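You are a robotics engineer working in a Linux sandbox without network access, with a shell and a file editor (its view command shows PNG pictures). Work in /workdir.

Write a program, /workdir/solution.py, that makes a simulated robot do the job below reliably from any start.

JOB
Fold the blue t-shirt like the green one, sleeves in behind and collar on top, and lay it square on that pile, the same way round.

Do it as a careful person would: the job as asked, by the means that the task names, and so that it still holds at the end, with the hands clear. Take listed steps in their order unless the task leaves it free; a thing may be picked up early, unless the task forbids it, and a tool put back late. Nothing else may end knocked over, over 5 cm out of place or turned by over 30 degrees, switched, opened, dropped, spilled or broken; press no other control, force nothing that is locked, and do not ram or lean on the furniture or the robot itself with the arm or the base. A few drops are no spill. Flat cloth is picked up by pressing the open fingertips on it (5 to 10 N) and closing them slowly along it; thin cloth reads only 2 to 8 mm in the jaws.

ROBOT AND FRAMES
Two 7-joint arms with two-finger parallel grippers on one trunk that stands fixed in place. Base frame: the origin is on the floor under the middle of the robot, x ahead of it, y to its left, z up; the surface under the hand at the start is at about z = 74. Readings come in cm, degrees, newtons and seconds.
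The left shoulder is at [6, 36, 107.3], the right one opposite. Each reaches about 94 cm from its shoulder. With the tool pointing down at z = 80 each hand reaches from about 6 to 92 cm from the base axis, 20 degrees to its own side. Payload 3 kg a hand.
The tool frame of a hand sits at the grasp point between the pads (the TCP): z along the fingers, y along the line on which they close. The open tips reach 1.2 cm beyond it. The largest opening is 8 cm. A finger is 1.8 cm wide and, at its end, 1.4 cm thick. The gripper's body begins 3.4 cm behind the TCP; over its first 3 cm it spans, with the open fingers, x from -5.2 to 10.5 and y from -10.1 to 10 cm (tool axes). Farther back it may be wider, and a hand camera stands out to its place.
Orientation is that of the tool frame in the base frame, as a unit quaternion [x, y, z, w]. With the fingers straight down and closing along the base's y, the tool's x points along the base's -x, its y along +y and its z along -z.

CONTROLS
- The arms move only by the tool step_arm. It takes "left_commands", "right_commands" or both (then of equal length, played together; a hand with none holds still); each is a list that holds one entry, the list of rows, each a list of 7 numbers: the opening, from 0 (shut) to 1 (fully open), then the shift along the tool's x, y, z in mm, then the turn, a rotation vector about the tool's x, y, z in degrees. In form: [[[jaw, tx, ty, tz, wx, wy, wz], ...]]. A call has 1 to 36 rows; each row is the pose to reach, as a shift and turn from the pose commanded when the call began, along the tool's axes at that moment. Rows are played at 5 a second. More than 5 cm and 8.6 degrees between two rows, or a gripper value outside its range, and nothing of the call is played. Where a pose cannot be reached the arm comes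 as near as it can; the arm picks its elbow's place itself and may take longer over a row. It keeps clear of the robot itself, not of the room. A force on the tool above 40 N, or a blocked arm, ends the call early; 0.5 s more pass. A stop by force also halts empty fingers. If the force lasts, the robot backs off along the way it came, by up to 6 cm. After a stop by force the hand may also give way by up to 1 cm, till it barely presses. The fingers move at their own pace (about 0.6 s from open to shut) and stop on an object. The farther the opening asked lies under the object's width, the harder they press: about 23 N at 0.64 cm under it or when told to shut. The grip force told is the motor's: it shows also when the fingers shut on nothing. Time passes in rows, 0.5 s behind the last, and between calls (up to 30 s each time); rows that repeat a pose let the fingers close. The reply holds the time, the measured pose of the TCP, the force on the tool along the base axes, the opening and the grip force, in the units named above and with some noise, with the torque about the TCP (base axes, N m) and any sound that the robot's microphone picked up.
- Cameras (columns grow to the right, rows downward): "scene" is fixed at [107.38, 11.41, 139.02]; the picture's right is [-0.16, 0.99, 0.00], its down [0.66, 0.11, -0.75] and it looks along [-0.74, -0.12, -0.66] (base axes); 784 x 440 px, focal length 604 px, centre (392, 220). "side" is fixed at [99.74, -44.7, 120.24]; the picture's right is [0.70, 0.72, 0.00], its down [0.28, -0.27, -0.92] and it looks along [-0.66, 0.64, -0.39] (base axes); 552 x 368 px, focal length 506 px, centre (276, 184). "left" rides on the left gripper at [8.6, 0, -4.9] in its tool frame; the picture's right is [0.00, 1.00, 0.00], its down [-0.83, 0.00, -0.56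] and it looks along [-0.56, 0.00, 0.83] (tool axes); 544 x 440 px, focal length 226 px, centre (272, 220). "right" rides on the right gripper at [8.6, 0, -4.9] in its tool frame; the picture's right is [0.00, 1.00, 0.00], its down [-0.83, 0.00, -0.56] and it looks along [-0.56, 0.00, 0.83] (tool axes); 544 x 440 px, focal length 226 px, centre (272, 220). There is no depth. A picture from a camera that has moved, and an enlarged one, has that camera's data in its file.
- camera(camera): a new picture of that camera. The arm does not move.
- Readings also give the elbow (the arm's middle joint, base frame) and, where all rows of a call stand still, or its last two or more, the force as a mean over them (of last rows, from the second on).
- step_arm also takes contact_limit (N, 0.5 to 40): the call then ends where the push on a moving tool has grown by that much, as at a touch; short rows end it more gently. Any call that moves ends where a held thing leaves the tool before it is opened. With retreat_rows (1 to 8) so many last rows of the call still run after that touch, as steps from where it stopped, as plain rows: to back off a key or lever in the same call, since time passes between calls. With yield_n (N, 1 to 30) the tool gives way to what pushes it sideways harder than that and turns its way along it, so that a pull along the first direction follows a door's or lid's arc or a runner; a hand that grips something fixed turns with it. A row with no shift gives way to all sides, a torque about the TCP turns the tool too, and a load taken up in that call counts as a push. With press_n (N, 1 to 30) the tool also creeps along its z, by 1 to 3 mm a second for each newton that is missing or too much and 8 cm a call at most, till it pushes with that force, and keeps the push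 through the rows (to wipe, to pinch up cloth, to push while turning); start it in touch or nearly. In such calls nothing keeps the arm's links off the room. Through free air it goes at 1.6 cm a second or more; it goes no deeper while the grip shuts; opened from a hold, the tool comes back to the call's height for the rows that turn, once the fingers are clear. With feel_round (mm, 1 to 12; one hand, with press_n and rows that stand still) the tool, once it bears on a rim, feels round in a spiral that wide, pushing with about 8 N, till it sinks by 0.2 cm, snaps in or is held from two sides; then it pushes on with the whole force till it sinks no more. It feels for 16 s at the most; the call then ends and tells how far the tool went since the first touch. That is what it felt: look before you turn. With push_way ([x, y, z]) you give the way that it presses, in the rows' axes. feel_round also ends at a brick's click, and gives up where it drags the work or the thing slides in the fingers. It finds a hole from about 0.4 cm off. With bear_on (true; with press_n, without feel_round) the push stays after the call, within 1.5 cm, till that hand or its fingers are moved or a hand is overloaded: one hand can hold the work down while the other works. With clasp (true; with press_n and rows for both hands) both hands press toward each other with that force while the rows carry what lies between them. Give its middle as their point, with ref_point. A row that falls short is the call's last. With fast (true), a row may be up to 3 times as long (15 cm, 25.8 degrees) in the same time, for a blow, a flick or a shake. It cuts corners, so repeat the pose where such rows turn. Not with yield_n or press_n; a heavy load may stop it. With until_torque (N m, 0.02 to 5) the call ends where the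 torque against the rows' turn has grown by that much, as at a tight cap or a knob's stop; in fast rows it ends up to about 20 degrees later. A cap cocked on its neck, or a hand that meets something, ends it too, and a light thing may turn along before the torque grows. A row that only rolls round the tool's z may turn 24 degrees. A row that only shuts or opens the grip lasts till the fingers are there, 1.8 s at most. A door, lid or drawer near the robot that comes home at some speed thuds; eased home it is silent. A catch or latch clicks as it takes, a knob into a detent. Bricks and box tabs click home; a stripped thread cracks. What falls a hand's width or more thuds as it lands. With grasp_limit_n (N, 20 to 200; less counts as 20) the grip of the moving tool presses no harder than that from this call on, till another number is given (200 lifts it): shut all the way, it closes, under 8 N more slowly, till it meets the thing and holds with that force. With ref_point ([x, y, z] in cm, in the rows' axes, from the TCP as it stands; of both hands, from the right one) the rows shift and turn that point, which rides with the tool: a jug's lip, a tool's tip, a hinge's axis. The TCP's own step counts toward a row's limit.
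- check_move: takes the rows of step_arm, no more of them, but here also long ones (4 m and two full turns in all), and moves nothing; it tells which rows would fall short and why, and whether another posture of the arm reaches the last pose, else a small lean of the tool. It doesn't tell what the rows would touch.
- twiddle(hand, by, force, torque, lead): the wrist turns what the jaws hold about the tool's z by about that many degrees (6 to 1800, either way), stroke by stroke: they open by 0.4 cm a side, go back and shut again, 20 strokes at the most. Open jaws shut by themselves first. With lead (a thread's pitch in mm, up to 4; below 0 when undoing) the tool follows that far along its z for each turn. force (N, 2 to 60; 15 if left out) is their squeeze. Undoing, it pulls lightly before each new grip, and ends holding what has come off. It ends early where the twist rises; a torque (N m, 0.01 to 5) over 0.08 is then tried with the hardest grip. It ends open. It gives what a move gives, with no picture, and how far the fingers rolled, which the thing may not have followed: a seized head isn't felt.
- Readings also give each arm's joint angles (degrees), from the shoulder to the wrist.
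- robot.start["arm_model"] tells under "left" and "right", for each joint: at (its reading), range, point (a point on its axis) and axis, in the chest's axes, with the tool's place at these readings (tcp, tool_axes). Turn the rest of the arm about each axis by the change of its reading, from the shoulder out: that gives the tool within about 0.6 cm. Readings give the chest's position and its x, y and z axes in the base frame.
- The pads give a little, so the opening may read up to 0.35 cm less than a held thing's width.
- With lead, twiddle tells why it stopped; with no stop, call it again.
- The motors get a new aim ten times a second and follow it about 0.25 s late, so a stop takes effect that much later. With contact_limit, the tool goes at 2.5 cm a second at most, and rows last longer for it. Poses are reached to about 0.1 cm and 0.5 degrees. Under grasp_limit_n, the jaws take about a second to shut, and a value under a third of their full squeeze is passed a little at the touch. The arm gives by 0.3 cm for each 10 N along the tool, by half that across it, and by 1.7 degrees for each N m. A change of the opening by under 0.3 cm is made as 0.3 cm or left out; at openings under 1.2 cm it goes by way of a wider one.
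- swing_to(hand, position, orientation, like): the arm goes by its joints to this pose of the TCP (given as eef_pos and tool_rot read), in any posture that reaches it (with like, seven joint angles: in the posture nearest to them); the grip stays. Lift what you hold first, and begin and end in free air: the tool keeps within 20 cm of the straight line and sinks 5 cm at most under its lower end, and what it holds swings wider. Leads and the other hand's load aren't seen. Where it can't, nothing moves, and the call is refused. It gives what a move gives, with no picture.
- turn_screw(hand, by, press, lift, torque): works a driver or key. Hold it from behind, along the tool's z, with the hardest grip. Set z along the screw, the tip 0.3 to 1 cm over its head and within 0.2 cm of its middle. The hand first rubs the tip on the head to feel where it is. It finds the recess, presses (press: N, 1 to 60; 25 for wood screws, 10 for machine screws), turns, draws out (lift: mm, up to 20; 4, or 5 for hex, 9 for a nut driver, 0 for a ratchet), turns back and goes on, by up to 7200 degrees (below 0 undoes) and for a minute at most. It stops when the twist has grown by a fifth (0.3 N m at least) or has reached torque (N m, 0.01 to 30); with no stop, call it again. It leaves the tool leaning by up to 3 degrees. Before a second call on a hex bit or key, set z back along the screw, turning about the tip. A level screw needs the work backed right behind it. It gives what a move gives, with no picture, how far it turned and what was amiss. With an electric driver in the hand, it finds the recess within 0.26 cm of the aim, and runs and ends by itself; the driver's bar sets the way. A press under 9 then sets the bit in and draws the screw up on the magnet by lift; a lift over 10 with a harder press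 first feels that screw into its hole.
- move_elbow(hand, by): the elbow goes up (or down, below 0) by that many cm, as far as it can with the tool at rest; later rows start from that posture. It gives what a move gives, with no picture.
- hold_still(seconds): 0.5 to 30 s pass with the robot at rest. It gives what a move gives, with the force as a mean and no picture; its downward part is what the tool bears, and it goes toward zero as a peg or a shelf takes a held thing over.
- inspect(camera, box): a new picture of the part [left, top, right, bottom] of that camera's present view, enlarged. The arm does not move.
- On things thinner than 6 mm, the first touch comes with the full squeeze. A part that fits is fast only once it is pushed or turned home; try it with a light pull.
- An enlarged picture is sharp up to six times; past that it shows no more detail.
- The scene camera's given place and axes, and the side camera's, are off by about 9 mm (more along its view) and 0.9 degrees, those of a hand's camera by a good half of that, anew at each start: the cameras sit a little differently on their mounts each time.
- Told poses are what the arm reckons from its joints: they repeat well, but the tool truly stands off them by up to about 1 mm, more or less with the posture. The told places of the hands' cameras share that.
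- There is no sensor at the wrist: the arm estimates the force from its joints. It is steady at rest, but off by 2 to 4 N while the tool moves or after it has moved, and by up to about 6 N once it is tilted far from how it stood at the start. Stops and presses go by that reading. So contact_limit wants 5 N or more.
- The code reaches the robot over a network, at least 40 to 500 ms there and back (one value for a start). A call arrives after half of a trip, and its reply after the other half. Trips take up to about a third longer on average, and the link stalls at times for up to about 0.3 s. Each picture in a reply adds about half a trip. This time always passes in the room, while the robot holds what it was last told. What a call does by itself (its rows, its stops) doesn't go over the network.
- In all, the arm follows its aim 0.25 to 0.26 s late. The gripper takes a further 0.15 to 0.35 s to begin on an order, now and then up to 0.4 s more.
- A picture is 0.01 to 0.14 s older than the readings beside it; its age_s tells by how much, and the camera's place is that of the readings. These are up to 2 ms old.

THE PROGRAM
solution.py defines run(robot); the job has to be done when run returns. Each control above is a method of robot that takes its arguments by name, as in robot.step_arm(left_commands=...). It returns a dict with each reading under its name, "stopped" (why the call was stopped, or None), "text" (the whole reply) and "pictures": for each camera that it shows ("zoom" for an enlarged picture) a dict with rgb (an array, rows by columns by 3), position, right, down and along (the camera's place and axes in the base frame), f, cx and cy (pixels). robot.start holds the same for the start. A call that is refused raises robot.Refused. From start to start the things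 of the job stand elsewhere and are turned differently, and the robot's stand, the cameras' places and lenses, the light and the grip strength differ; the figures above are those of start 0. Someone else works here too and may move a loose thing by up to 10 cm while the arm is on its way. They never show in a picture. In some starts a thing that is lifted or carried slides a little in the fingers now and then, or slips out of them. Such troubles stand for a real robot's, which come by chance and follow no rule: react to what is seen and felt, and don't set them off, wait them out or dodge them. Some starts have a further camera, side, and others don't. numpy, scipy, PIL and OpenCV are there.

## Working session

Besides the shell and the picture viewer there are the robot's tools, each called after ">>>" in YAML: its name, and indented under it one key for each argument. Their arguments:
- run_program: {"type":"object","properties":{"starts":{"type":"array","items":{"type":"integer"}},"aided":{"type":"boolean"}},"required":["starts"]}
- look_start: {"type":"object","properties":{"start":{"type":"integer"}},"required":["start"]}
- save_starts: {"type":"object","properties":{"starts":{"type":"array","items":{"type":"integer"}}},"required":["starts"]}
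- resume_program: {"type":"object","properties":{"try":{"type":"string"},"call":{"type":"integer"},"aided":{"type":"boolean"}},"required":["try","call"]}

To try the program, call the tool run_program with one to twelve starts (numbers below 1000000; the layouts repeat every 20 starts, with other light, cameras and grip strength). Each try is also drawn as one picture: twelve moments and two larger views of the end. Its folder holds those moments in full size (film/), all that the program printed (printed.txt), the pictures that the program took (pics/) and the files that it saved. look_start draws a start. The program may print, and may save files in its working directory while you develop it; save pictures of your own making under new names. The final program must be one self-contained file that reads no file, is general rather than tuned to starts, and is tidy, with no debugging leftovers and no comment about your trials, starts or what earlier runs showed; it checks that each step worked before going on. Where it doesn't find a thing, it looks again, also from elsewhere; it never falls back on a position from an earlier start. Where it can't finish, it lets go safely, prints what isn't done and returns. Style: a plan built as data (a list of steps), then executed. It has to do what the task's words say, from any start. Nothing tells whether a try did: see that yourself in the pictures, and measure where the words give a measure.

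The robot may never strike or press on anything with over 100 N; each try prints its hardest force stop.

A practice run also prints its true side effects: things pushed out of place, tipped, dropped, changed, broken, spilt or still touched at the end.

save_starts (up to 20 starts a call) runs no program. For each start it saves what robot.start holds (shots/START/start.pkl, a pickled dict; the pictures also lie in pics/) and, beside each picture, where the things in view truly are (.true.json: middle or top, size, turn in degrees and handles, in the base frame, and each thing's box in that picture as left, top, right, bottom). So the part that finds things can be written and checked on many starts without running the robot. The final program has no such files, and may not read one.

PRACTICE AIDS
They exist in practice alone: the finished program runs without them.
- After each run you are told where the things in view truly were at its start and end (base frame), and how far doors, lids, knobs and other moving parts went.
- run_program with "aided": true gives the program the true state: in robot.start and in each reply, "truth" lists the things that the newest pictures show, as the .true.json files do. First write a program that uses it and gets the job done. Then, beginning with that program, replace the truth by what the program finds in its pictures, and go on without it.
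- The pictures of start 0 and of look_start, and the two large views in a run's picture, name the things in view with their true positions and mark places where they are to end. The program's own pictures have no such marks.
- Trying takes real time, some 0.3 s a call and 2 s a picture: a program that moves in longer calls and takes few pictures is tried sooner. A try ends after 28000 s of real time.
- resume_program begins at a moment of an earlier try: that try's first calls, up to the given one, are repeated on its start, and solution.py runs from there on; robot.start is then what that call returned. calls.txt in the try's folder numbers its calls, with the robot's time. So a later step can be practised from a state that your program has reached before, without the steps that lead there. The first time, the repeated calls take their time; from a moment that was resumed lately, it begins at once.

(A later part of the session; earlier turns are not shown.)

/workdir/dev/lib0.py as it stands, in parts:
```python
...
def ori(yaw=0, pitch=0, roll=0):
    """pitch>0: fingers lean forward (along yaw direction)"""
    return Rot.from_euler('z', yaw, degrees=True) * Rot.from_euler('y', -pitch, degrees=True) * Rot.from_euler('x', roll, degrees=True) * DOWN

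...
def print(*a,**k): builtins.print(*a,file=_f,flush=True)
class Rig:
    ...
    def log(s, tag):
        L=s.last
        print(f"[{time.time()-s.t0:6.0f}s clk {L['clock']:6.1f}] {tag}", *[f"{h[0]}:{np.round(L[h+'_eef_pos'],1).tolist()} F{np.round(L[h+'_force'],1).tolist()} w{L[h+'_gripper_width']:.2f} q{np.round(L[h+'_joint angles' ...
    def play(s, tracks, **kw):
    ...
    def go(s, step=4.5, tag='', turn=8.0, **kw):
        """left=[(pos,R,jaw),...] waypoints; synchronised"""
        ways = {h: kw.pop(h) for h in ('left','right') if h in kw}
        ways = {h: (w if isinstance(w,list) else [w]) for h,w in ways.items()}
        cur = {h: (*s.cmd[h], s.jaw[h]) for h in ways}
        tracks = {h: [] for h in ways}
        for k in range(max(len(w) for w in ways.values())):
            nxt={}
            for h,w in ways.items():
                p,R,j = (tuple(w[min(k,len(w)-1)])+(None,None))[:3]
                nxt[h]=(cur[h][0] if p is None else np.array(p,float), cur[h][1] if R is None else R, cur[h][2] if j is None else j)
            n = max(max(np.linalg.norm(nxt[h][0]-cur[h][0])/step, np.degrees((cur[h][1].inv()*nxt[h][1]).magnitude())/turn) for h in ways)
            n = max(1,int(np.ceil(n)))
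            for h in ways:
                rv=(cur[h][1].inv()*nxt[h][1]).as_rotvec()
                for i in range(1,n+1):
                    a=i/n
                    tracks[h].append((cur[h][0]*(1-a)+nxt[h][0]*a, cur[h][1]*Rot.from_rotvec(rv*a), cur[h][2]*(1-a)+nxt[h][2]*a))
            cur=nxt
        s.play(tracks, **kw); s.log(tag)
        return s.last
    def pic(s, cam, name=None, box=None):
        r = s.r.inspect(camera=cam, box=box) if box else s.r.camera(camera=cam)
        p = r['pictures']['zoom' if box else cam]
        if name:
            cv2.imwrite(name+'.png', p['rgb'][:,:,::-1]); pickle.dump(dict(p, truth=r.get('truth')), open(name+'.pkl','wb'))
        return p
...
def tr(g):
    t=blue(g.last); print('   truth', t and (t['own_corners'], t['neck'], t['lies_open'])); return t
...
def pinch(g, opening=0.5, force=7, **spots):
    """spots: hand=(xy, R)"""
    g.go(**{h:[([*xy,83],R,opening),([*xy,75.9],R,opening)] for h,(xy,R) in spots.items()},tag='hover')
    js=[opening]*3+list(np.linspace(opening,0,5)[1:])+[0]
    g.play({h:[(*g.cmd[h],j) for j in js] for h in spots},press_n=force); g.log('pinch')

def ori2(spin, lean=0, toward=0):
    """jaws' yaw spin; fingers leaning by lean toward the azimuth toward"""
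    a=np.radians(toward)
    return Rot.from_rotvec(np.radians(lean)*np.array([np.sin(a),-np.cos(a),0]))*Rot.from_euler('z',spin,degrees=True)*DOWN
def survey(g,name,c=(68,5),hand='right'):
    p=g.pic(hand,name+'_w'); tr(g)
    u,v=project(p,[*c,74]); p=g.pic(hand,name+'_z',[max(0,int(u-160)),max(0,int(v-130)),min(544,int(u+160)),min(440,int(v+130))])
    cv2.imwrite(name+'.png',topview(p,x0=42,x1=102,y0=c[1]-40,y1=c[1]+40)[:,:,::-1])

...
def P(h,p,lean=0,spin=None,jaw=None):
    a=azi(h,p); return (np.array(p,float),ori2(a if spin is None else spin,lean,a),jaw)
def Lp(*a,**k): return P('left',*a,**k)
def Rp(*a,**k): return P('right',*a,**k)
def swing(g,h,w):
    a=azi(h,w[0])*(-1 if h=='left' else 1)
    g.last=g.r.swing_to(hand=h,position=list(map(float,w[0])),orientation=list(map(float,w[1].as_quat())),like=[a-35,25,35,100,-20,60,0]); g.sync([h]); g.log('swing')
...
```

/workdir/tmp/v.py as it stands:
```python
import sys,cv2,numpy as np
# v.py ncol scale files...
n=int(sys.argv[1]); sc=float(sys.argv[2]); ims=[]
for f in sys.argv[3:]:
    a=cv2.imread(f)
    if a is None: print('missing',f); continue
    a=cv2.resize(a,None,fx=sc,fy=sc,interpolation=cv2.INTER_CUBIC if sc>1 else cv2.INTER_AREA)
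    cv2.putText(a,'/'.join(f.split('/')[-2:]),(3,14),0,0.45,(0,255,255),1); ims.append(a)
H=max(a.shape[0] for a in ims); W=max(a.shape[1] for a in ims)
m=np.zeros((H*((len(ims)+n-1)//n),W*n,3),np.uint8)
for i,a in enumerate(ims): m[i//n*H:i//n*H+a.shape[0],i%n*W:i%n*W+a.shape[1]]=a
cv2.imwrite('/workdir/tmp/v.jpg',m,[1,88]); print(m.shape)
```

>>> resume_program:
  try: "017_start0"
  call: 46
  aided: true

```text
start 0: the program ran to its end; ended at 189 s after 25 calls; force stops 1, the hardest at 40 N; side effects: none; picture: runs/018_start0/film.png
truly, at the start (base frame, cm): blue t-shirt middle [68.2, 2.8, 76.6], its own corners (two of the hem, then the upper outer ends) [[70.1, 2.5, 74.1], [65.6, 7.4, 74.1], [62.8, 10.6, 74.5], [76.1, -3.2, 74.1]], the middle of its top edge [66.0, 14.0, 74.1], 24% lying open; folded green t-shirt middle [67.4, -37.0, 77.1], turned -96.0 degrees; folded grey t-shirt middle [68.4, -37.3, 75.0], turned -99.0 degrees
truly, at the end (base frame, cm): blue t-shirt middle [64.2, -1.8, 75.7], its own corners (two of the hem, then the upper outer ends) [[72.3, 8.8, 74.3], [66.1, -11.2, 74.8], [56.4, -6.0, 74.1], [65.2, 8.5, 74.5]], the middle of its top edge [75.6, -2.4, 74.7], 26% lying open
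```

```bash
cd /workdir; d=runs/018_start0; cat $d/log.txt | cut -c1-330;  python tmp/v.py 3 0.85 $d/t1_side.png $d/t1_scene.png $d/t1.png $d/t2_side.png $d/t2_scene.png $d/t2.png
```

```text
[     2s clk  123.6] swing l:[55.0,35.0,104.6]F[1.4,-1.6,0.6]w3.21q[-96,38,106,129,-40,69,-29] r:[74.0,-20.0,100.1]F[0.0,0.7,1.2]w8.01q[-4,32,21,86,-12,65,20] 
[     7s clk  128.4] swing l:[52.0,15.0,100.0]F[-1.2,-1.0,-0.2]w3.21q[24,-8,1,145,-19,26,41] r:[74.0,-20.0,100.0]F[-0.1,0.6,0.0]w8.01q[-4,32,21,86,-12,64,20] 
[     8s clk  130.3]  l:[56.9,8.0,92.0]F[-2.3,-0.9,-2.4]w3.21q[26,13,2,131,-29,20,54] r:[76.4,-0.1,91.9]F[-0.5,0.9,0.0]w8.01q[11,55,23,62,-9,61,29] 
[    14s clk  132.5] hover l:[59.6,5.5,76.0]F[-1.0,-1.0,-2.3]w2.62q[35,40,-8,118,-39,7,68] r:[76.5,5.2,76.2]F[-2.5,0.0,3.6]w2.75q[21,81,20,36,-10,59,29] stopped in row 5 (right hand): the force on the tool passed its limit at 40 N (the readings are from after the stop); the commanded pose is now the measured one
[    42s clk  136.8] pinch l:[59.9,5.4,75.8]F[-0.9,-0.7,7.5]w0.22q[34,40,-8,117,-39,8,67] r:[76.5,5.3,75.9]F[-1.7,-2.2,7.7]w0.19q[22,82,19,33,-10,60,28] 
[    62s clk  139.7] lift l:[59.4,-3.4,86.1]F[-0.4,-1.3,-0.8]w0.22q[36,31,0,112,-31,24,64] r:[76.6,-3.6,86.2]F[-0.5,1.2,0.4]w0.19q[8,56,22,68,-8,54,24] 
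[    97s clk  143.9] lay l:[59.4,6.2,76.6]F[-0.3,-1.3,0.7]w0.22q[36,38,-9,120,-39,6,67] r:[76.4,5.7,77.0]F[-0.5,0.5,-1.5]w0.19q[24,86,18,25,-8,65,27]  right hand out of reach, approached as far as the arm can: row 6 (row 6: the arm is stretched; short by 0.5 cm and 0.0 degrees)
[   118s clk  146.5] away l:[50.0,20.0,99.9]F[-1.0,-0.6,-1.5]w2.82q[26,-14,-6,152,-20,25,36] r:[76.4,5.7,77.0]F[-0.9,2.2,-0.5]w0.19q[24,86,18,25,-8,65,27] 
[   130s clk  150.6] away l:[50.1,20.0,99.9]F[0.3,-0.5,-1.6]w2.82q[26,-14,-6,152,-20,25,36] r:[59.9,-9.8,111.9]F[-1.3,0.8,-0.1]w7.99q[10,14,17,92,0,83,26] 
   truth ([[72.5, 9.4, 74.3], [75.3, -14.4, 75.1], [67.6, -21.2, 74.2], [65.9, 8.6, 74.5]], [77.5, -0.2, 75.4], 0.38)
[   136s clk  155.0]  l:[50.1,20.0,99.9]F[0.1,-1.2,-2.3]w2.82q[26,-14,-6,152,-20,25,36] r:[76.3,-13.9,92.0]F[-0.6,-0.3,-0.1]w7.99q[4,42,14,82,3,54,14] 
[   138s clk  158.1]  l:[57.0,-5.8,92.0]F[0.1,-1.8,0.1]w2.82q[36,24,4,113,-30,31,64] r:[76.2,-13.9,92.0]F[0.1,1.2,0.8]w7.99q[3,42,16,82,1,54,14] 
[   146s clk  160.8] hover l:[59.6,-10.5,75.9]F[0.6,-0.5,0.2]w2.82q[42,50,-1,95,-34,23,71] r:[76.3,-10.6,76.0]F[-1.0,-0.1,5.4]w2.81q[8,60,14,75,-1,42,15] 
[   226s clk  174.5] pinch l:[59.8,-10.6,75.8]F[-1.1,-1.4,6.8]w0.32q[42,50,-1,95,-34,23,71] r:[76.4,-10.4,75.7]F[-0.3,0.9,7.1]w0.00q[8,60,13,75,-1,42,15] 
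[   245s clk  177.3] lift l:[59.4,-1.7,86.0]F[-0.1,-0.2,0.0]w0.31q[34,30,1,114,-32,23,63] r:[76.6,-1.7,86.1]F[-1.5,1.6,1.0]w0.00q[15,56,14,65,0,54,23] 
[   274s clk  182.9] lay l:[59.4,-11.4,85.5]F[-1.0,-2.2,-0.5]w2.81q[41,39,2,98,-29,31,66] r:[76.6,-11.4,85.6]F[-2.0,0.0,1.5]w2.81q[6,50,14,79,1,50,15] 
[   276s clk  185.5] away l:[50.1,20.0,99.6]F[-0.5,-0.8,0.3]w2.81q[25,-13,-5,152,-19,24,36] r:[76.6,-11.3,85.6]F[-2.9,0.5,0.7]w2.81q[7,50,14,79,1,50,15] 
[   278s clk  187.8] away l:[50.2,19.9,99.6]F[-0.4,-1.0,-0.2]w2.81q[25,-13,-5,152,-19,24,36] r:[60.1,-10.2,111.7]F[-1.9,1.2,-0.1]w8.01q[10,14,16,93,1,83,26] 
   truth ([[72.3, 8.8, 74.3], [66.1, -11.2, 74.8], [56.4, -6.0, 74.1], [65.2, 8.5, 74.5]], [75.6, -2.4, 74.7], 0.26)
[   281s clk  187.8] end l:[50.2,19.9,99.6]F[-0.4,-1.0,-0.2]w2.81q[25,-13,-5,152,-19,24,36] r:[60.1,-10.2,111.7]F[-1.9,1.2,-0.1]w8.01q[10,14,16,93,1,83,26] 
(816, 1998, 3)
```

View /workdir/tmp/v.jpg

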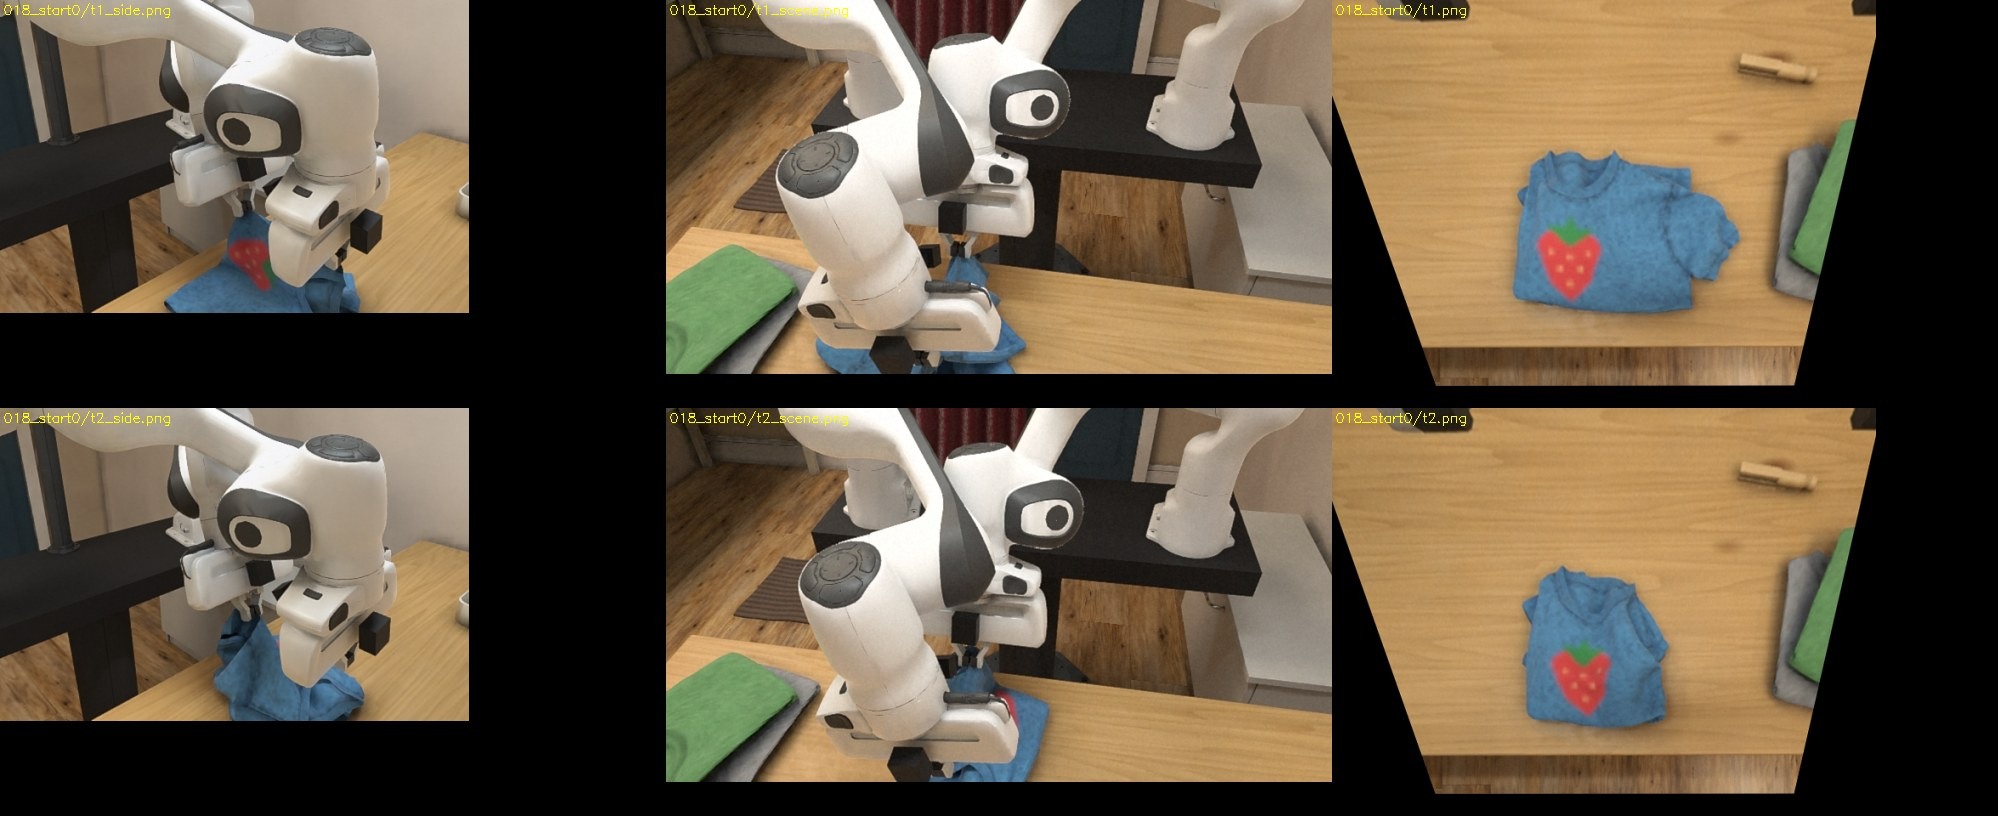

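```bash
cd /workdir; cat > dev/e15.py <<'EOF'
def run(robot):
    g=Rig(robot)
    a,b=np.array([56.2,7.0]),np.array([71.5,-13.0])
    swing(g,'right',([68,-20,100],ori(20,0))); swing(g,'left',([54,15,100],ori(-20,0)))
    pinch(g,opening=0.4,left=(a,ori(-10,10)),right=(b,ori(-45,0)))
    tr(g)
    h=np.linalg.norm(a-b)/2-0.6; y=1
    g.go(left=[([*a,90],),([66,y+h,122],ori(0,35)),([84,y+h,123],ori(0,50)),([86,y+h,120],ori(0,55)),(),(),()],right=[([*b,90],),([66,y-h,122],ori(0,35)),([84,y-h,123],ori(0,50)),([86,y-h,120],ori(0,55)),(),(),()],tag='lift')
    g.pic('scene','h1'); g.pic('side','h2'); tr(g)
    if min(g.last['left_gripper_width'],g.last['right_gripper_width'])<0.1: return
    g.go(left=[([88,y+h,114],ori(0,60)),([52,y+h,77.5],ori(0,20)),([49.5,y+h,76],),(None,None,0.5),([46,y+h,84],),Lp([55,35,110],0)],right=[([88,y-h,114],ori(0,60)),([52,y-h,77.5],ori(0,20)),([49.5,y-h,76],),(None,None,0.5),([46,y-h,84],),([58,-3,112],ori(0,-10),1)],step=3.5,tag='lay')
    survey(g,'top',(68,1))
    g.log('end')
EOF
sed -i 's/p,R,j = (tuple(w\[min(k,len(w)-1)\])+(None,None))\[:3\]/p,R,j = (tuple(w[min(k,len(w)-1)])+(None,None,None))[:3]/' dev/lib0.py
cat dev/lib0.py dev/e15.py > solution.py
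```

```text
(no output)
```

>>> resume_program:
  try: "005_start0"
  call: 28
  aided: true

```text
start 0: the program ran to its end; ended at 78 s after 7 calls; force stops 0; side effects: wh tee is still touched; picture: runs/019_start0/film.png
truly, at the start (base frame, cm): blue t-shirt middle [68.2, 2.8, 76.6], its own corners (two of the hem, then the upper outer ends) [[70.1, 2.5, 74.1], [65.6, 7.4, 74.1], [62.8, 10.6, 74.5], [76.1, -3.2, 74.1]], the middle of its top edge [66.0, 14.0, 74.1], 24% lying open; folded green t-shirt middle [67.4, -37.0, 77.1], turned -96.0 degrees; folded grey t-shirt middle [68.4, -37.3, 75.0], turned -99.0 degrees
truly, at the end (base frame, cm): blue t-shirt middle [70.7, 6.5, 75.3], its own corners (two of the hem, then the upper outer ends) [[77.7, 28.9, 74.2], [63.2, 11.6, 75.1], [77.8, -18.5, 75.6], [52.2, 18.1, 75.3]], the middle of its top edge [61.3, -5.8, 75.2], 57% lying open; wooden peg middle [90.0, -27.5, 74.8], turned -10.0 degrees; folded grey t-shirt middle [68.4, -37.3, 75.0], turned -99.0 degrees; folded green t-shirt middle [67.4, -37.0, 77.1], turned -96.0 degrees
```

```bash
cd /workdir; d=runs/019_start0; cat $d/log.txt | cut -c1-330;  python tmp/v.py 3 1 $d/h1.png $d/h2.png $d/top.png
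```

```text
[     3s clk   64.5] swing l:[60.1,35.0,110.0]F[-0.5,-1.1,-0.7]w8.01q[84,47,-102,114,46,82,-32] r:[68.0,-20.0,100.0]F[-1.8,1.0,0.3]w7.96q[-17,23,35,102,-16,59,4] 
[     5s clk   68.7] swing l:[54.0,15.0,100.0]F[1.3,-1.5,-0.6]w8.01q[20,1,3,129,0,51,4] r:[68.0,-20.0,100.0]F[-1.8,-0.5,0.4]w7.96q[-17,23,35,102,-16,59,4] 
[    10s clk   72.0] hover l:[56.3,7.0,75.9]F[-0.7,0.0,-1.7]w3.20q[29,36,0,124,-18,11,36] r:[71.4,-12.8,75.9]F[-2.4,-1.3,0.0]w3.16q[6,52,16,89,-19,41,76] 
[    28s clk   74.9] pinch l:[56.5,6.9,75.6]F[-0.1,-0.8,6.4]w0.15q[28,36,0,123,-18,11,35] r:[71.6,-12.8,75.4]F[-1.0,1.5,5.4]w0.29q[6,53,16,88,-19,41,75] 
   truth ([[77.7, 28.8, 74.2], [63.0, 11.9, 75.0], [79.8, -18.2, 76.0], [52.2, 18.1, 75.3]], [60.1, -4.3, 74.3], 0.58)
[    40s clk   76.2] lift l:[56.2,7.0,81.4]F[-0.4,-0.3,-1.2]w0.00q[26,28,3,126,-16,17,33] r:[71.4,-13.1,81.3]F[0.0,0.5,-1.3]w0.27q[5,46,17,91,-17,45,74] stopped in row 2 (left hand): the held thing left the tool; the commanded pose is now the measured one
   truth ([[77.7, 28.9, 74.2], [63.2, 11.6, 75.1], [77.8, -18.5, 75.6], [52.2, 18.1, 75.3]], [61.3, -5.8, 75.2], 0.57)
missing runs/019_start0/top.png
(440, 2352, 3)[ WARN:0@0.042] global loadsave.cpp:275 findDecoder imread_('runs/019_start0/top.png'): can't open/read file: check file path/integrity
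```

View /workdir/tmp/v.jpg

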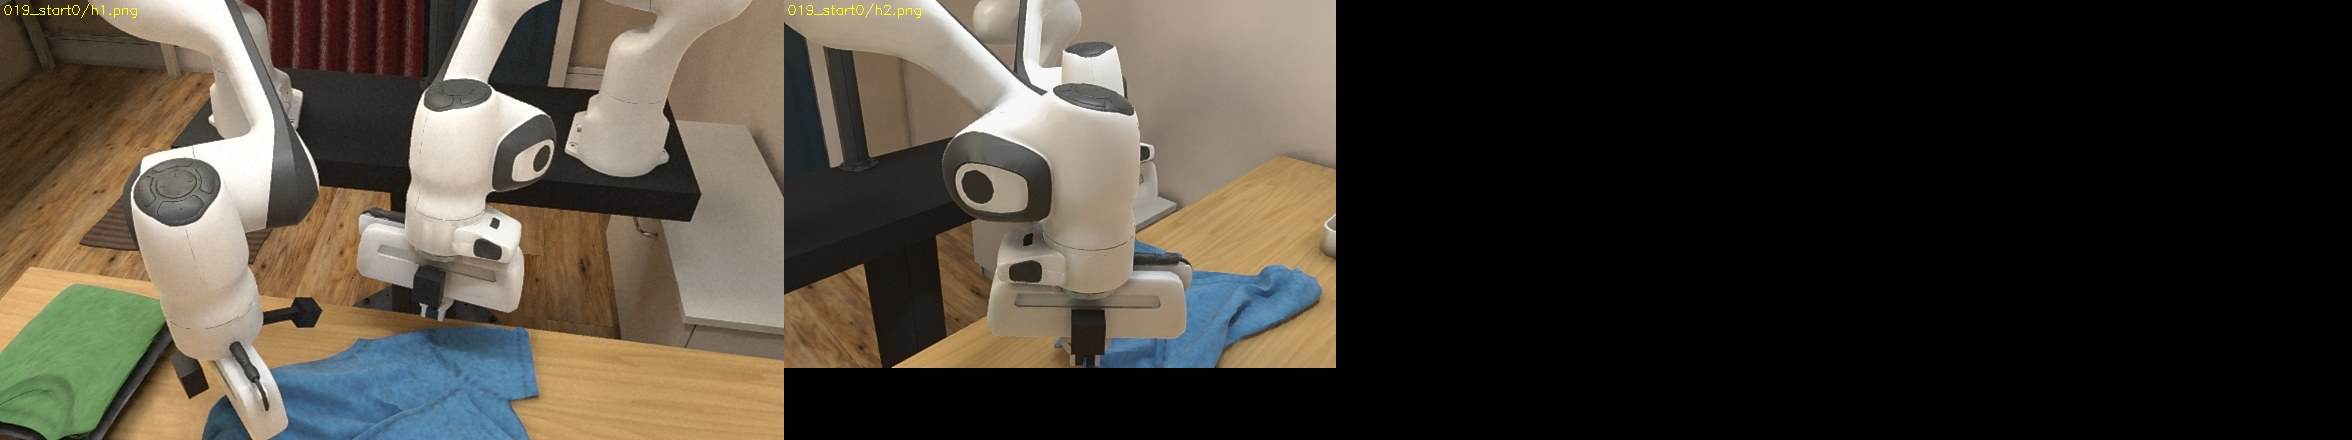

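```bash
cd /workdir; cat > dev/e16.py <<'EOF'
def run(robot):
    g=Rig(robot)
    swing(g,'right',([62,-14,90],ori(0))); swing(g,'left',([62,24,90],ori(0)))
    rng=np.random.default_rng(1)
    res=[]
    xs=[56,62,68,73]
    k=0
    for rep in range(4):
        for op,f,n in ((0.4,7,4),(0.6,7,4),(0.4,10,4),(0.6,10,8),(0.85,9,5)):
            x=xs[k%4]+rng.uniform(-1.5,1.5); k+=1
            a=(x,17.0-op*2+rng.uniform(-.5,.5)); b=(x+rng.uniform(-1,1),-7.5+op*2+rng.uniform(-.5,.5))
            sp=dict(left=(a,ori(-90)),right=(b,ori(90))) if rep%2 else dict(left=((a[0],a[1]+.5),ori(0)),right=((b[0],b[1]-.5),ori(0)))
            g.go(**{h:[([*xy,81],R,op),([*xy,75.9],R,op)] for h,(xy,R) in sp.items()},tag='hover')
            js=[op]*3+list(np.linspace(op,0,n+1)[1:])+[0]
            t0=g.last['clock']
            g.play({h:[(*g.cmd[h],j) for j in js] for h in sp},press_n=f); g.log('pinch')
            dt=g.last['clock']-t0
            w0=[g.last[h+'_gripper_width'] for h in sp]; z0=[g.last[h+'_eef_pos'][2] for h in sp]
            g.go(**{h:[([*xy,81],R,0),()] for h,(xy,R) in sp.items()},step=2,tag='lift')
            w1=[g.last[h+'_gripper_width'] for h in sp]
            print('RES',rep,op,f,n,round(dt,1),z0,w0,w1)
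            g.go(**{h:[([*xy,76.2],R,0),(None,None,op),([*xy,81],)] for h,(xy,R) in sp.items()},step=3,tag='drop')
        g.pic('scene',f's{rep}')
    g.log('end')
EOF
cat dev/lib0.py dev/e16.py > solution.py
```

```text
(no output)
```

>>> resume_program:
  try: "009_start0"
  call: 44
  aided: true

```text
start 0: the program ran to its end; ended at 466 s after 86 calls; force stops 0; side effects: none; picture: runs/020_start0/film.png
truly, at the start (base frame, cm): blue t-shirt middle [68.2, 2.8, 76.6], its own corners (two of the hem, then the upper outer ends) [[70.1, 2.5, 74.1], [65.6, 7.4, 74.1], [62.8, 10.6, 74.5], [76.1, -3.2, 74.1]], the middle of its top edge [66.0, 14.0, 74.1], 24% lying open; folded green t-shirt middle [67.4, -37.0, 77.1], turned -96.0 degrees; folded grey t-shirt middle [68.4, -37.3, 75.0], turned -99.0 degrees
truly, at the end (base frame, cm): blue t-shirt middle [63.4, 5.1, 73.7], its own corners (two of the hem, then the upper outer ends) [[50.7, 19.8, 65.1], [50.3, -9.8, 64.3], [69.2, -12.0, 74.1], [74.5, 19.4, 74.1]], the middle of its top edge [77.8, 4.3, 74.2], 61% lying open; wooden peg middle [90.0, -27.5, 74.8], turned -10.0 degrees; tub middle [85.0, 45.5, 76.5], turned -90.0 degrees; folded grey t-shirt middle [68.6, -37.4, 75.0], turned -100.0 degrees; folded green t-shirt middle [69.5, -39.8, 77.1], turned -114.0 degrees
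```

```bash
cd /workdir; d=runs/020_start0; grep RES $d/log.txt | cut -c1-330; tail -1 $d/log.txt | cut -c1-100; grep -c "meet\|short" $d/log.txt; python tmp/v.py 2 1 $d/s0.png $d/s1.png $d/s2.png $d/s3.png
```

```text
RES 0 0.4 7 4 7.8 [75.45, 75.48] [0.61, 0.65] [0.31, 0.39]
RES 0 0.6 7 4 8.7 [75.45, 75.55] [0.48, 0.48] [0.44, 0.44]
RES 0 0.4 10 4 8.3 [75.44, 75.46] [0.65, 0.73] [0.31, 0.36]
RES 0 0.6 10 8 9.5 [75.55, 75.54] [0.41, 0.66] [0.39, 0.54]
RES 0 0.85 9 5 5.5 [75.44, 75.47] [0.41, 0.48] [0.41, 0.44]
RES 1 0.4 7 4 8.5 [75.46, 75.46] [0.7, 0.65] [0.31, 0.37]
RES 1 0.6 7 4 8.3 [75.45, 75.48] [0.41, 0.41] [0.41, 0.39]
RES 1 0.4 10 4 2.9 [75.63, 75.67] [0.65, 0.88] [0.44, 0.2]
RES 1 0.6 10 8 9.8 [75.47, 75.47] [0.61, 0.36] [0.36, 0.34]
RES 1 0.85 9 5 9.9 [75.46, 75.47] [0.7, 0.65] [0.68, 0.65]
RES 2 0.4 7 4 8.5 [75.63, 75.64] [0.8, 0.24] [0.34, 0.24]
RES 2 0.6 7 4 8.5 [75.55, 75.58] [0.42, 0.42] [0.42, 0.42]
RES 2 0.4 10 4 8.5 [75.43, 75.46] [0.65, 0.71] [0.37, 0.44]
RES 2 0.6 10 8 5.2 [75.46, 75.59] [0.54, 0.56] [0.41, 0.48]
RES 2 0.85 9 5 10.1 [75.58, 75.72] [0.49, 0.66] [0.49, 0.49]
RES 3 0.4 7 4 7.7 [75.55, 75.49] [0.7, 0.37] [0.32, 0.37]
RES 3 0.6 7 4 5.5 [75.47, 75.59] [0.42, 0.48] [0.41, 0.48]
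RES 3 0.4 10 4 7.7 [75.45, 75.46] [0.49, 0.75] [0.24, 0.29]
RES 3 0.6 10 8 10.3 [75.45, 75.47] [0.44, 0.68] [0.44, 0.41]
RES 3 0.85 9 5 9.5 [75.48, 75.62] [0.42, 0.51] [0.41, 0.42]
[  2136s clk  465.5] end l:[73.4,15.8,80.6]F[1.0,-0.2,-0.3]w6.77q[0,49,20,88,-21,47,-62] r:[74.1,-5.
0
(880, 1568, 3)
```

```bash
cd /workdir; python - <<'EOF'
s=open('dev/lib0.py').read()
old=s[s.index("    js=[opening]*3"):s.index("\ndef ori2")]
new='''    js=[opening]*3+list(np.linspace(opening,0,8)[1:])+[0]*3
    g.play({h:[(g.cmd[h][0]+[0.02*(i%2),0,0],g.cmd[h][1],j) for i,j in enumerate(js)] for h in spots},press_n=force); g.log('pinch')
'''
open('dev/lib0.py','w').write(s.replace(old,new))
s=open('dev/e15.py').read()
s=s.replace("opening=0.4","opening=0.55").replace("[56.2,7.0]","[56.6,7.0]").replace("-0.6; y=1","-1.0; y=1")
open('dev/e15.py','w').write(s)
EOF
cat dev/lib0.py dev/e15.py > solution.py
```

```text
(no output)
```

>>> resume_program:
  try: "005_start0"
  call: 28
  aided: true

```text
start 0: the program ran to its end; ended at 98 s after 10 calls; force stops 0; side effects: none; picture: runs/021_start0/film.png
truly, at the start (base frame, cm): blue t-shirt middle [68.2, 2.8, 76.6], its own corners (two of the hem, then the upper outer ends) [[70.1, 2.5, 74.1], [65.6, 7.4, 74.1], [62.8, 10.6, 74.5], [76.1, -3.2, 74.1]], the middle of its top edge [66.0, 14.0, 74.1], 24% lying open; folded green t-shirt middle [67.4, -37.0, 77.1], turned -96.0 degrees; folded grey t-shirt middle [68.4, -37.3, 75.0], turned -99.0 degrees
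truly, at the end (base frame, cm): blue t-shirt middle [63.3, 2.4, 74.2], its own corners (two of the hem, then the upper outer ends) [[84.9, 17.1, 76.2], [85.1, -12.3, 75.0], [57.4, -11.1, 77.6], [54.7, 13.7, 74.1]], the middle of its top edge [49.4, 1.6, 67.1], 77% lying open
```

```bash
cd /workdir; d=runs/021_start0; cat $d/log.txt | cut -c1-330;  python tmp/v.py 3 1 $d/h1.png $d/h2.png $d/top.png
```

```text
[     4s clk   64.5] swing l:[60.1,35.0,110.0]F[-0.5,-1.1,-0.7]w8.01q[84,47,-102,114,46,82,-32] r:[68.0,-20.0,100.0]F[-1.8,1.0,0.3]w7.96q[-17,23,35,102,-16,59,4] 
[     8s clk   68.7] swing l:[54.0,15.0,100.0]F[1.0,-1.2,-1.0]w8.01q[22,1,1,129,0,51,4] r:[68.0,-20.0,100.0]F[-2.3,0.3,-0.4]w7.96q[-17,23,35,102,-16,59,4] 
[    16s clk   72.0] hover l:[56.6,6.9,75.8]F[-1.1,0.0,-1.7]w4.39q[32,36,-2,123,-9,12,29] r:[71.5,-12.8,75.9]F[-2.2,-1.5,0.5]w4.35q[6,53,16,89,-19,41,75] 
[    81s clk   81.5] pinch l:[56.8,6.8,75.5]F[-0.3,-1.0,7.1]w0.27q[32,37,-3,123,-9,11,30] r:[71.5,-12.8,75.4]F[-2.1,3.0,6.6]w0.54q[6,53,16,89,-19,41,75] 
   truth ([[77.6, 29.2, 74.2], [62.9, 11.6, 74.9], [79.8, -18.4, 76.0], [52.0, 17.4, 75.3]], [59.8, -3.8, 74.5], 0.57)
[   114s clk   86.6] lift l:[86.0,12.4,119.5]F[-2.0,-1.4,-0.9]w0.27q[25,30,-11,79,-27,20,39] r:[86.0,-10.3,119.7]F[-2.9,1.6,-0.1]w0.26q[8,32,14,74,-50,28,51] 
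   truth ([[90.5, 9.7, 83.0], [89.7, -11.0, 83.9], [94.1, -11.3, 116.9], [84.1, 13.8, 107.3]], [84.4, 2.4, 114.8], 0.14)
[   168s clk   96.2] lay l:[55.1,35.1,109.6]F[0.2,-1.5,-0.5]w3.98q[44,-14,-40,127,-10,65,7] r:[58.0,-2.9,111.6]F[-1.9,0.2,0.8]w7.96q[11,18,24,88,-2,84,34] 
   truth ([[84.9, 17.1, 76.2], [85.1, -12.3, 75.0], [57.4, -11.1, 77.6], [54.7, 13.7, 74.1]], [49.4, 1.6, 67.1], 0.77)
[   171s clk   96.2] end l:[55.1,35.1,109.6]F[0.2,-1.5,-0.5]w3.98q[44,-14,-40,127,-10,65,7] r:[58.0,-2.9,111.6]F[-1.9,0.2,0.8]w7.96q[11,18,24,88,-2,84,34] 
(480, 2352, 3)
```

View /workdir/tmp/v.jpg

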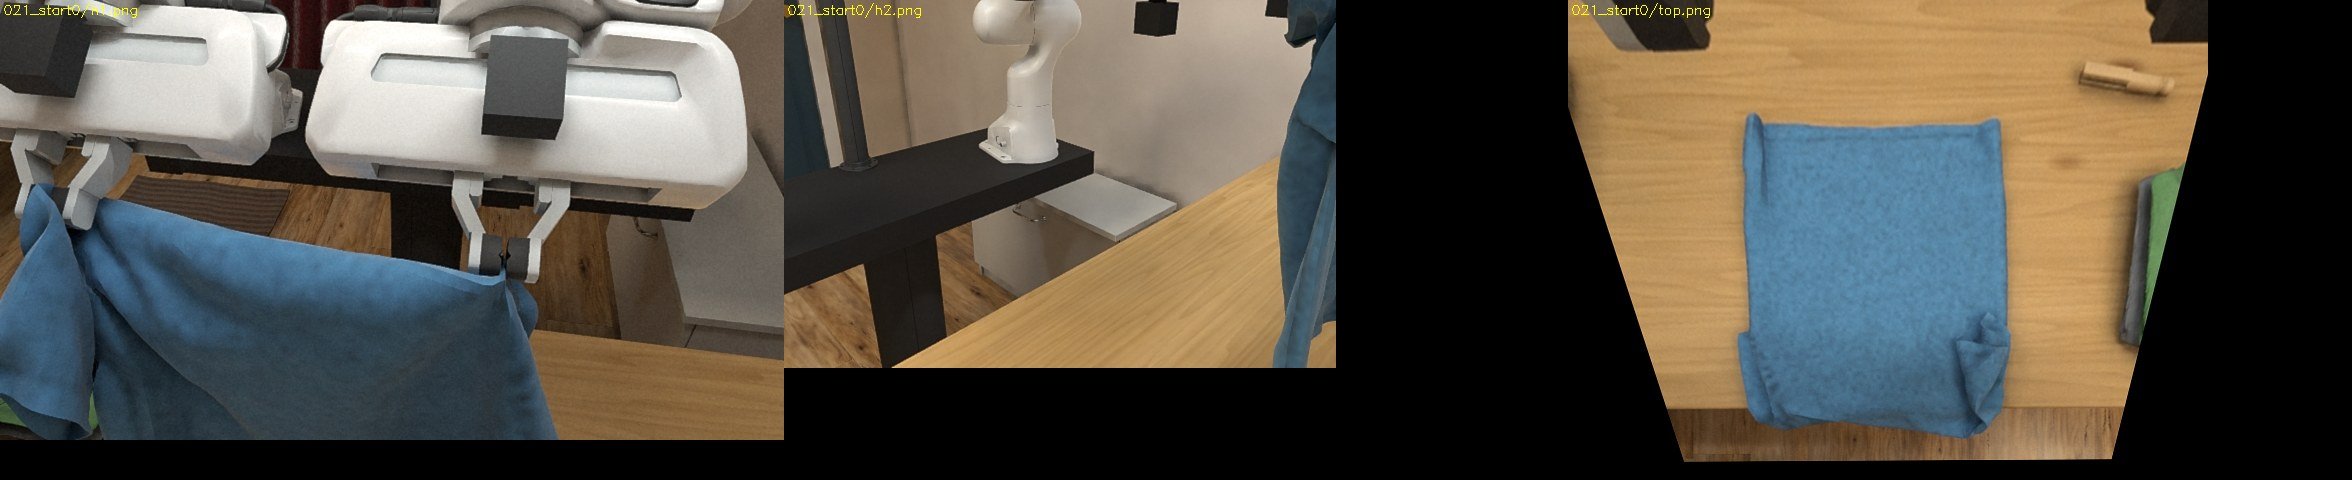

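```bash
cd /workdir; python - <<'EOF'
s=open('dev/lib0.py').read()
old=s[s.index("    js=[opening]*3"):s.index("\ndef ori2")]
new='''    js=[opening]*3+[opening/2,0,0]
    g.play({h:[(*g.cmd[h],j) for j in js] for h in spots},press_n=force); g.log('pinch')
'''
s=s.replace(old,new)
s+='''
SG={'left':1,'right':-1}
def both(f): return {h:f(h,SG[h]) for h in SG}
def held(g): return min(g.last['left_gripper_width'],g.last['right_gripper_width'])>0.05
def away(g,name,y=2):
    g.go(left=[Lp([52,35,108],0)],right=[([57,y-3,112],ori(0,-10),1)],tag='away'); survey(g,name,(66,y))
'''
open('dev/lib0.py','w').write(s)
EOF
cat > dev/e17.py <<'EOF'
def run(robot):
    g=Rig(robot)
    swing(g,'right',([72,-22,100],ori(30,10))); swing(g,'left',([54,22,100],ori(-80,0)))
    pinch(g,opening=0.55,left=((55.0,17.5),ori(-80,10)),right=((78.5,-15.5),ori(30,20)))
    h=21.5; y=3
    g.go(left=[([55,17.5,88],),Lp([58,y+h,118],30),Lp([46,y+h,115],25)],right=[([78.5,-15.5,88],),Rp([62,y-h,118],30),Rp([46,y-h,115],25)],tag='stretch')
    if not held(g): return
    g.go(**both(lambda a,s:[P(a,[44,y+s*h,83],10),P(a,[78,y+s*h,79],20),P(a,[78,y+s*h,77],20),(None,None,0.6),P(a,[78,y+s*h,88],20)]),tag='lay')
    away(g,'cuffs'); t=tr(g)
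    c=np.array(t['own_corners'][:2]); c=c[np.argsort(-c[:,1])]
    E=51; Y={'left':c[0,1]-1.5,'right':c[1,1]+1.5}
    O=lambda s,l,tw=15:ori2(-90*s,l,0)
    for a,s in SG.items(): swing(g,a,([42,Y[a]+s*5,92],O(s,50)))
    g.go(**both(lambda a,s:[([42,Y[a],74],O(s,85),0.8),([E-1.9,Y[a],74],)]),tag='approach')
    g.pic('scene','g_scene'); g.pic('left','g_left')
    g.go(**both(lambda a,s:[(None,None,0)]),tag='grip')
    if not held(g): return
    y=1; h=(Y['left']-Y['right'])/2
    g.go(**both(lambda a,s:[([52,Y[a],90],O(s,70)),([58,y+s*h,122],O(s,35)),([45,y+s*h,122],O(s,25))]),tag='lift')
    g.pic('scene','h1'); tr(g)
    g.go(**both(lambda a,s:[([44,y+s*h,84],O(s,10)),([78,y+s*h,79],O(s,15)),([85,y+s*h,77.5],O(s,20)),(None,None,0.4),([88,y+s*h,79],O(s,30)),([87,y+s*h,88],O(s,35))]),tag='lay')
    away(g,'top')
    g.log('end')
EOF
cat dev/lib0.py dev/e17.py > solution.py
```

```text
(no output)
```

>>> resume_program:
  try: "005_start0"
  call: 28
  aided: true

```text
start 0: the program ran to its end; ended at 111 s after 15 calls; force stops 0; side effects: none; picture: runs/022_start0/film.png
truly, at the start (base frame, cm): blue t-shirt middle [68.2, 2.8, 76.6], its own corners (two of the hem, then the upper outer ends) [[70.1, 2.5, 74.1], [65.6, 7.4, 74.1], [62.8, 10.6, 74.5], [76.1, -3.2, 74.1]], the middle of its top edge [66.0, 14.0, 74.1], 24% lying open; folded green t-shirt middle [67.4, -37.0, 77.1], turned -96.0 degrees; folded grey t-shirt middle [68.4, -37.3, 75.0], turned -99.0 degrees
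truly, at the end (base frame, cm): blue t-shirt middle [70.7, 5.7, 74.5], its own corners (two of the hem, then the upper outer ends) [[49.5, 20.9, 73.3], [51.6, -10.4, 75.4], [80.6, -16.4, 75.1], [75.5, 25.1, 75.5]], the middle of its top edge [73.3, 6.9, 74.7], 73% lying open; folded green t-shirt middle [67.4, -37.0, 77.1], turned -96.0 degrees; folded grey t-shirt middle [68.4, -37.3, 75.0], turned -99.0 degrees
```

```bash
cd /workdir; d=runs/022_start0; cat $d/log.txt | cut -c1-400;  python tmp/v.py 3 0.85 $d/cuffs.png $d/g_scene.png $d/g_left.png $d/h1.png $d/top.png
```

```text
[     5s clk   64.7] swing l:[60.1,35.0,110.0]F[0.5,-0.8,0.6]w8.01q[84,47,-102,114,46,82,-32] r:[72.0,-22.0,100.0]F[-1.4,2.8,-2.5]w7.96q[-27,28,43,103,-21,49,-6] 
[     9s clk   68.0] swing l:[54.0,22.0,100.0]F[-0.5,1.1,-1.6]w8.01q[50,-4,-33,134,-2,50,-62] r:[72.0,-22.0,100.0]F[-1.5,0.9,0.3]w7.96q[-27,28,43,102,-21,49,-6] 
[    18s clk   70.5] hover l:[55.0,17.6,75.9]F[0.3,-1.1,-0.6]w4.40q[36,32,-13,130,49,19,-100] r:[78.6,-15.5,75.9]F[-0.6,1.3,0.9]w4.35q[-7,60,25,86,-36,21,4] 
[    90s clk   78.4] pinch l:[55.2,17.5,75.5]F[1.9,0.7,7.0]w0.49q[36,33,-12,129,49,19,-101] r:[78.8,-15.4,75.7]F[-1.7,4.1,7.5]w0.39q[-7,61,25,85,-35,21,4] 
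[   139s clk   82.5] stretch l:[46.1,24.5,114.7]F[-0.8,-5.3,-2.4]w0.42q[30,-40,-13,152,-13,43,9] r:[46.0,-18.3,114.7]F[-2.9,6.4,-0.6]w0.39q[-14,-42,34,148,34,48,-25] 
[   245s clk   93.4] lay l:[77.9,24.5,87.5]F[-0.5,-1.1,0.6]w4.85q[20,38,-11,100,16,23,-11] r:[77.9,-18.5,87.7]F[-0.5,3.4,0.9]w4.81q[-13,45,30,95,-39,30,24] 
[   249s clk   96.3] away l:[52.1,35.0,107.6]F[-0.3,-1.5,-0.2]w4.85q[25,-16,-23,134,-7,61,5] r:[57.0,-0.9,111.6]F[0.1,1.7,0.0]w8.01q[-6,23,47,88,-10,84,42] 
   truth ([[49.5, 20.9, 73.3], [51.6, -10.4, 75.4], [80.6, -16.4, 75.1], [75.5, 25.1, 75.5]], [73.3, 6.9, 74.7], 0.73)
   truth ([[49.5, 20.9, 73.3], [51.6, -10.4, 75.4], [80.6, -16.4, 75.1], [75.5, 25.1, 75.5]], [73.3, 6.9, 74.7], 0.73)
[   258s clk  101.7] swing l:[42.0,24.4,92.0]F[-0.6,-2.1,-2.3]w4.85q[65,-26,-53,168,-135,35,43] r:[57.0,-0.9,111.6]F[-1.0,-0.5,-0.5]w8.01q[-6,23,47,88,-10,84,42] 
[   263s clk  105.3] swing l:[42.0,24.4,92.0]F[-2.3,-1.4,-2.8]w4.85q[65,-26,-53,168,-134,35,43] r:[41.9,-13.9,91.9]F[-0.4,2.9,-1.0]w8.01q[46,-9,-11,158,-117,30,53] 
[   266s clk  107.3] approach l:[42.2,20.1,77.2]F[-1.0,-2.2,-2.3]w6.44q[84,41,-29,156,-126,71,112] r:[42.3,-9.8,77.2]F[-0.6,3.5,-2.4]w6.39q[59,35,-2,147,-123,79,93] stopped in row 6 (left hand): the arm was blocked (arm near the other arm); the commanded pose is now the measured one
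[   272s clk  110.5] grip l:[42.2,20.1,77.2]F[-0.8,-1.5,-2.0]w0.00q[84,41,-29,156,-126,71,112] r:[42.3,-9.7,77.2]F[-0.8,3.4,-1.1]w0.00q[59,35,-2,147,-123,79,93] 
missing runs/022_start0/h1.png
missing runs/022_start0/top.png
(408, 1998, 3)[ WARN:0@0.092] global loadsave.cpp:275 findDecoder imread_('runs/022_start0/h1.png'): can't open/read file: check file path/integrity
[ WARN:0@0.092] global loadsave.cpp:275 findDecoder imread_('runs/022_start0/top.png'): can't open/read file: check file path/integrity
```

View /workdir/tmp/v.jpg

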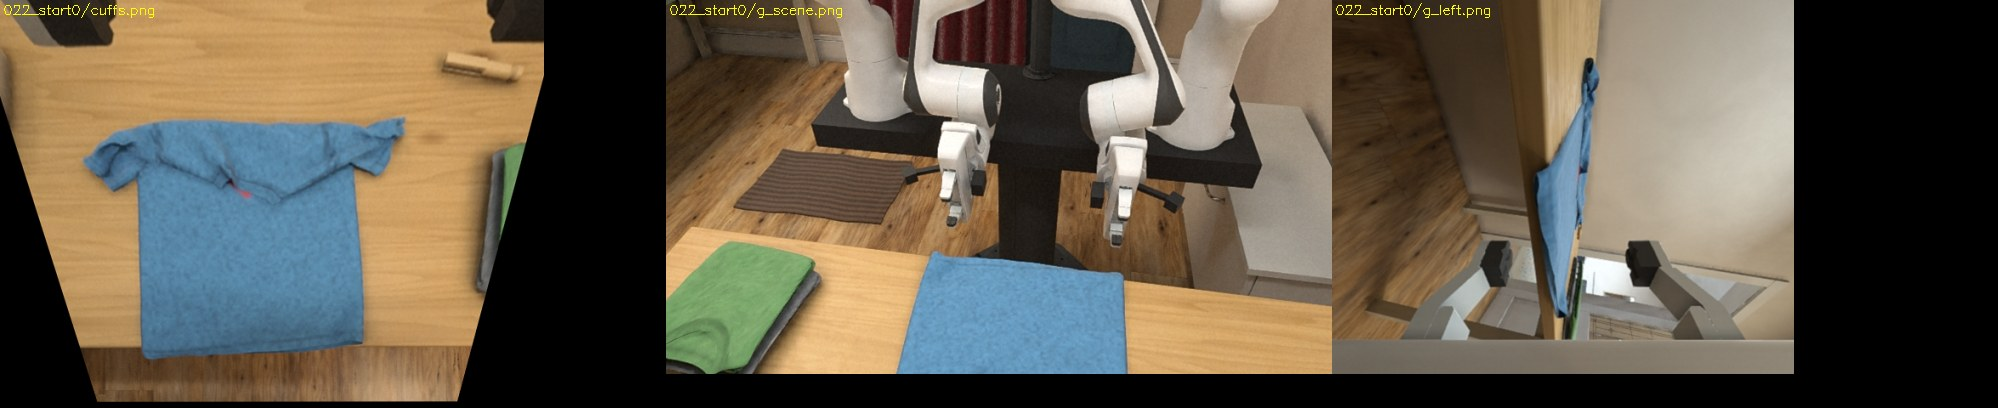

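```bash
cd /workdir; python - <<'EOF'
import pickle,numpy as np
s=pickle.load(open('shots/0/start.pkl','rb'))
m=s['arm_model']['right']
for k,v in m.items():
    if isinstance(v,list) and isinstance(v[0],dict):
        for j in v: print(j)
    else: print(k,v)
EOF
cat > dev/e18.py <<'EOF'
def tuck(g,far,near,xf,xn,yf,s,name,H=10.5):
    Rf=ori(180); Rn=ori(0,20)
    swing(g,near,([48,-s*18,100],Rn)); swing(g,far,([72,s*22,100],ori(-s*170)))
    g.go(**{far:[([xf,yf,90],Rf)]}); g.go(**{near:[([xn-2,yf,90],Rn)]})
    pinch(g,opening=0.6,force=8,**{far:((xf,yf),Rf),near:((xn,yf),Rn)})
    f=lambda y,z:([xf+0.3,y,z],Rf,None)
    n=lambda y,z:([xn-0.3,y,z],Rn,None)
    g.go(**{h:[w(yf-s*1.5,80.5),w(yf-s*(H-2),75.5+H)] for h,w in ((far,f),(near,n))},step=3,tag='lift')
    g.pic('side',name+'_side'); g.pic('scene',name+'_scene')
    g.go(**{h:[w(yf-s*(H-3),73.5+H),w(yf-s*2,78.5),w(yf-s*0.3,77),(None,None,0.4),w(yf-s*0.3,88)] for h,w in ((far,f),(near,n))},step=2.5,tag='lay')
    g.go(**{near:[([48,-s*18,100],)],far:[([72,s*22,100],)]},tag='away')
    swing(g,'right',([57,-4,112],ori(0,-10))); g.go(right=[(None,None,1)])
    survey(g,name,(68,-3))
def run(robot):
    g=Rig(robot)
    tuck(g,'left','right',75.5,59.2,5.2,1,'t1')
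    tuck(g,'right','left',75.5,59.2,-10.4,-1,'t2')
    g.log('end')
EOF
cat dev/lib0.py dev/e18.py > solution.py
```

```text
at [12.43, -4.87, 4.75, 123.4, 0.45, 61.46, 16.94]
range [[-164.0, 164.0], [-99.0, 99.0], [-164.0, 164.0], [6.0, 174.0], [-164.0, 164.0], [-33.0, 179.0], [-209.0, 119.0]]
point [[6.0, -36.0, 0.0], [6.0, -36.0, 0.0], [3.38, -36.58, 31.49], [11.23, -34.15, 32.18], [47.25, -23.1, 21.08], [47.25, -23.1, 21.08], [55.67, -20.54, 10.38]]
axis [[0.0, 0.0, 1.0], [-0.2153, 0.9765, 0.0], [-0.0829, -0.0183, 0.9964], [-0.2951, 0.9554, -0.007], [0.8403, 0.256, -0.4779], [-0.2915, 0.9566, -0.0001], [-0.0001, -0.0001, -1.0]]
slides [False, False, False, False, False, False, False]
tcp [55.67, -20.54, 0.38]
tool_axes [[-1.0, -0.0001, 0.0001], [-0.0001, 1.0, -0.0001], [-0.0001, -0.0001, -1.0]]
```

>>> resume_program:
  try: "017_start0"
  call: 46
  aided: true

```text
start 0: the program ran to its end; ended at 207 s after 30 calls; force stops 0; side effects: none; picture: runs/023_start0/film.png
truly, at the start (base frame, cm): blue t-shirt middle [68.2, 2.8, 76.6], its own corners (two of the hem, then the upper outer ends) [[70.1, 2.5, 74.1], [65.6, 7.4, 74.1], [62.8, 10.6, 74.5], [76.1, -3.2, 74.1]], the middle of its top edge [66.0, 14.0, 74.1], 24% lying open; folded green t-shirt middle [67.4, -37.0, 77.1], turned -96.0 degrees; folded grey t-shirt middle [68.4, -37.3, 75.0], turned -99.0 degrees
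truly, at the end (base frame, cm): blue t-shirt middle [66.8, -2.1, 75.4], its own corners (two of the hem, then the upper outer ends) [[77.2, 2.1, 74.2], [75.8, -7.4, 74.4], [69.3, -7.9, 74.1], [68.9, 5.3, 74.1]], the middle of its top edge [77.5, -1.6, 74.7], 27% lying open
```

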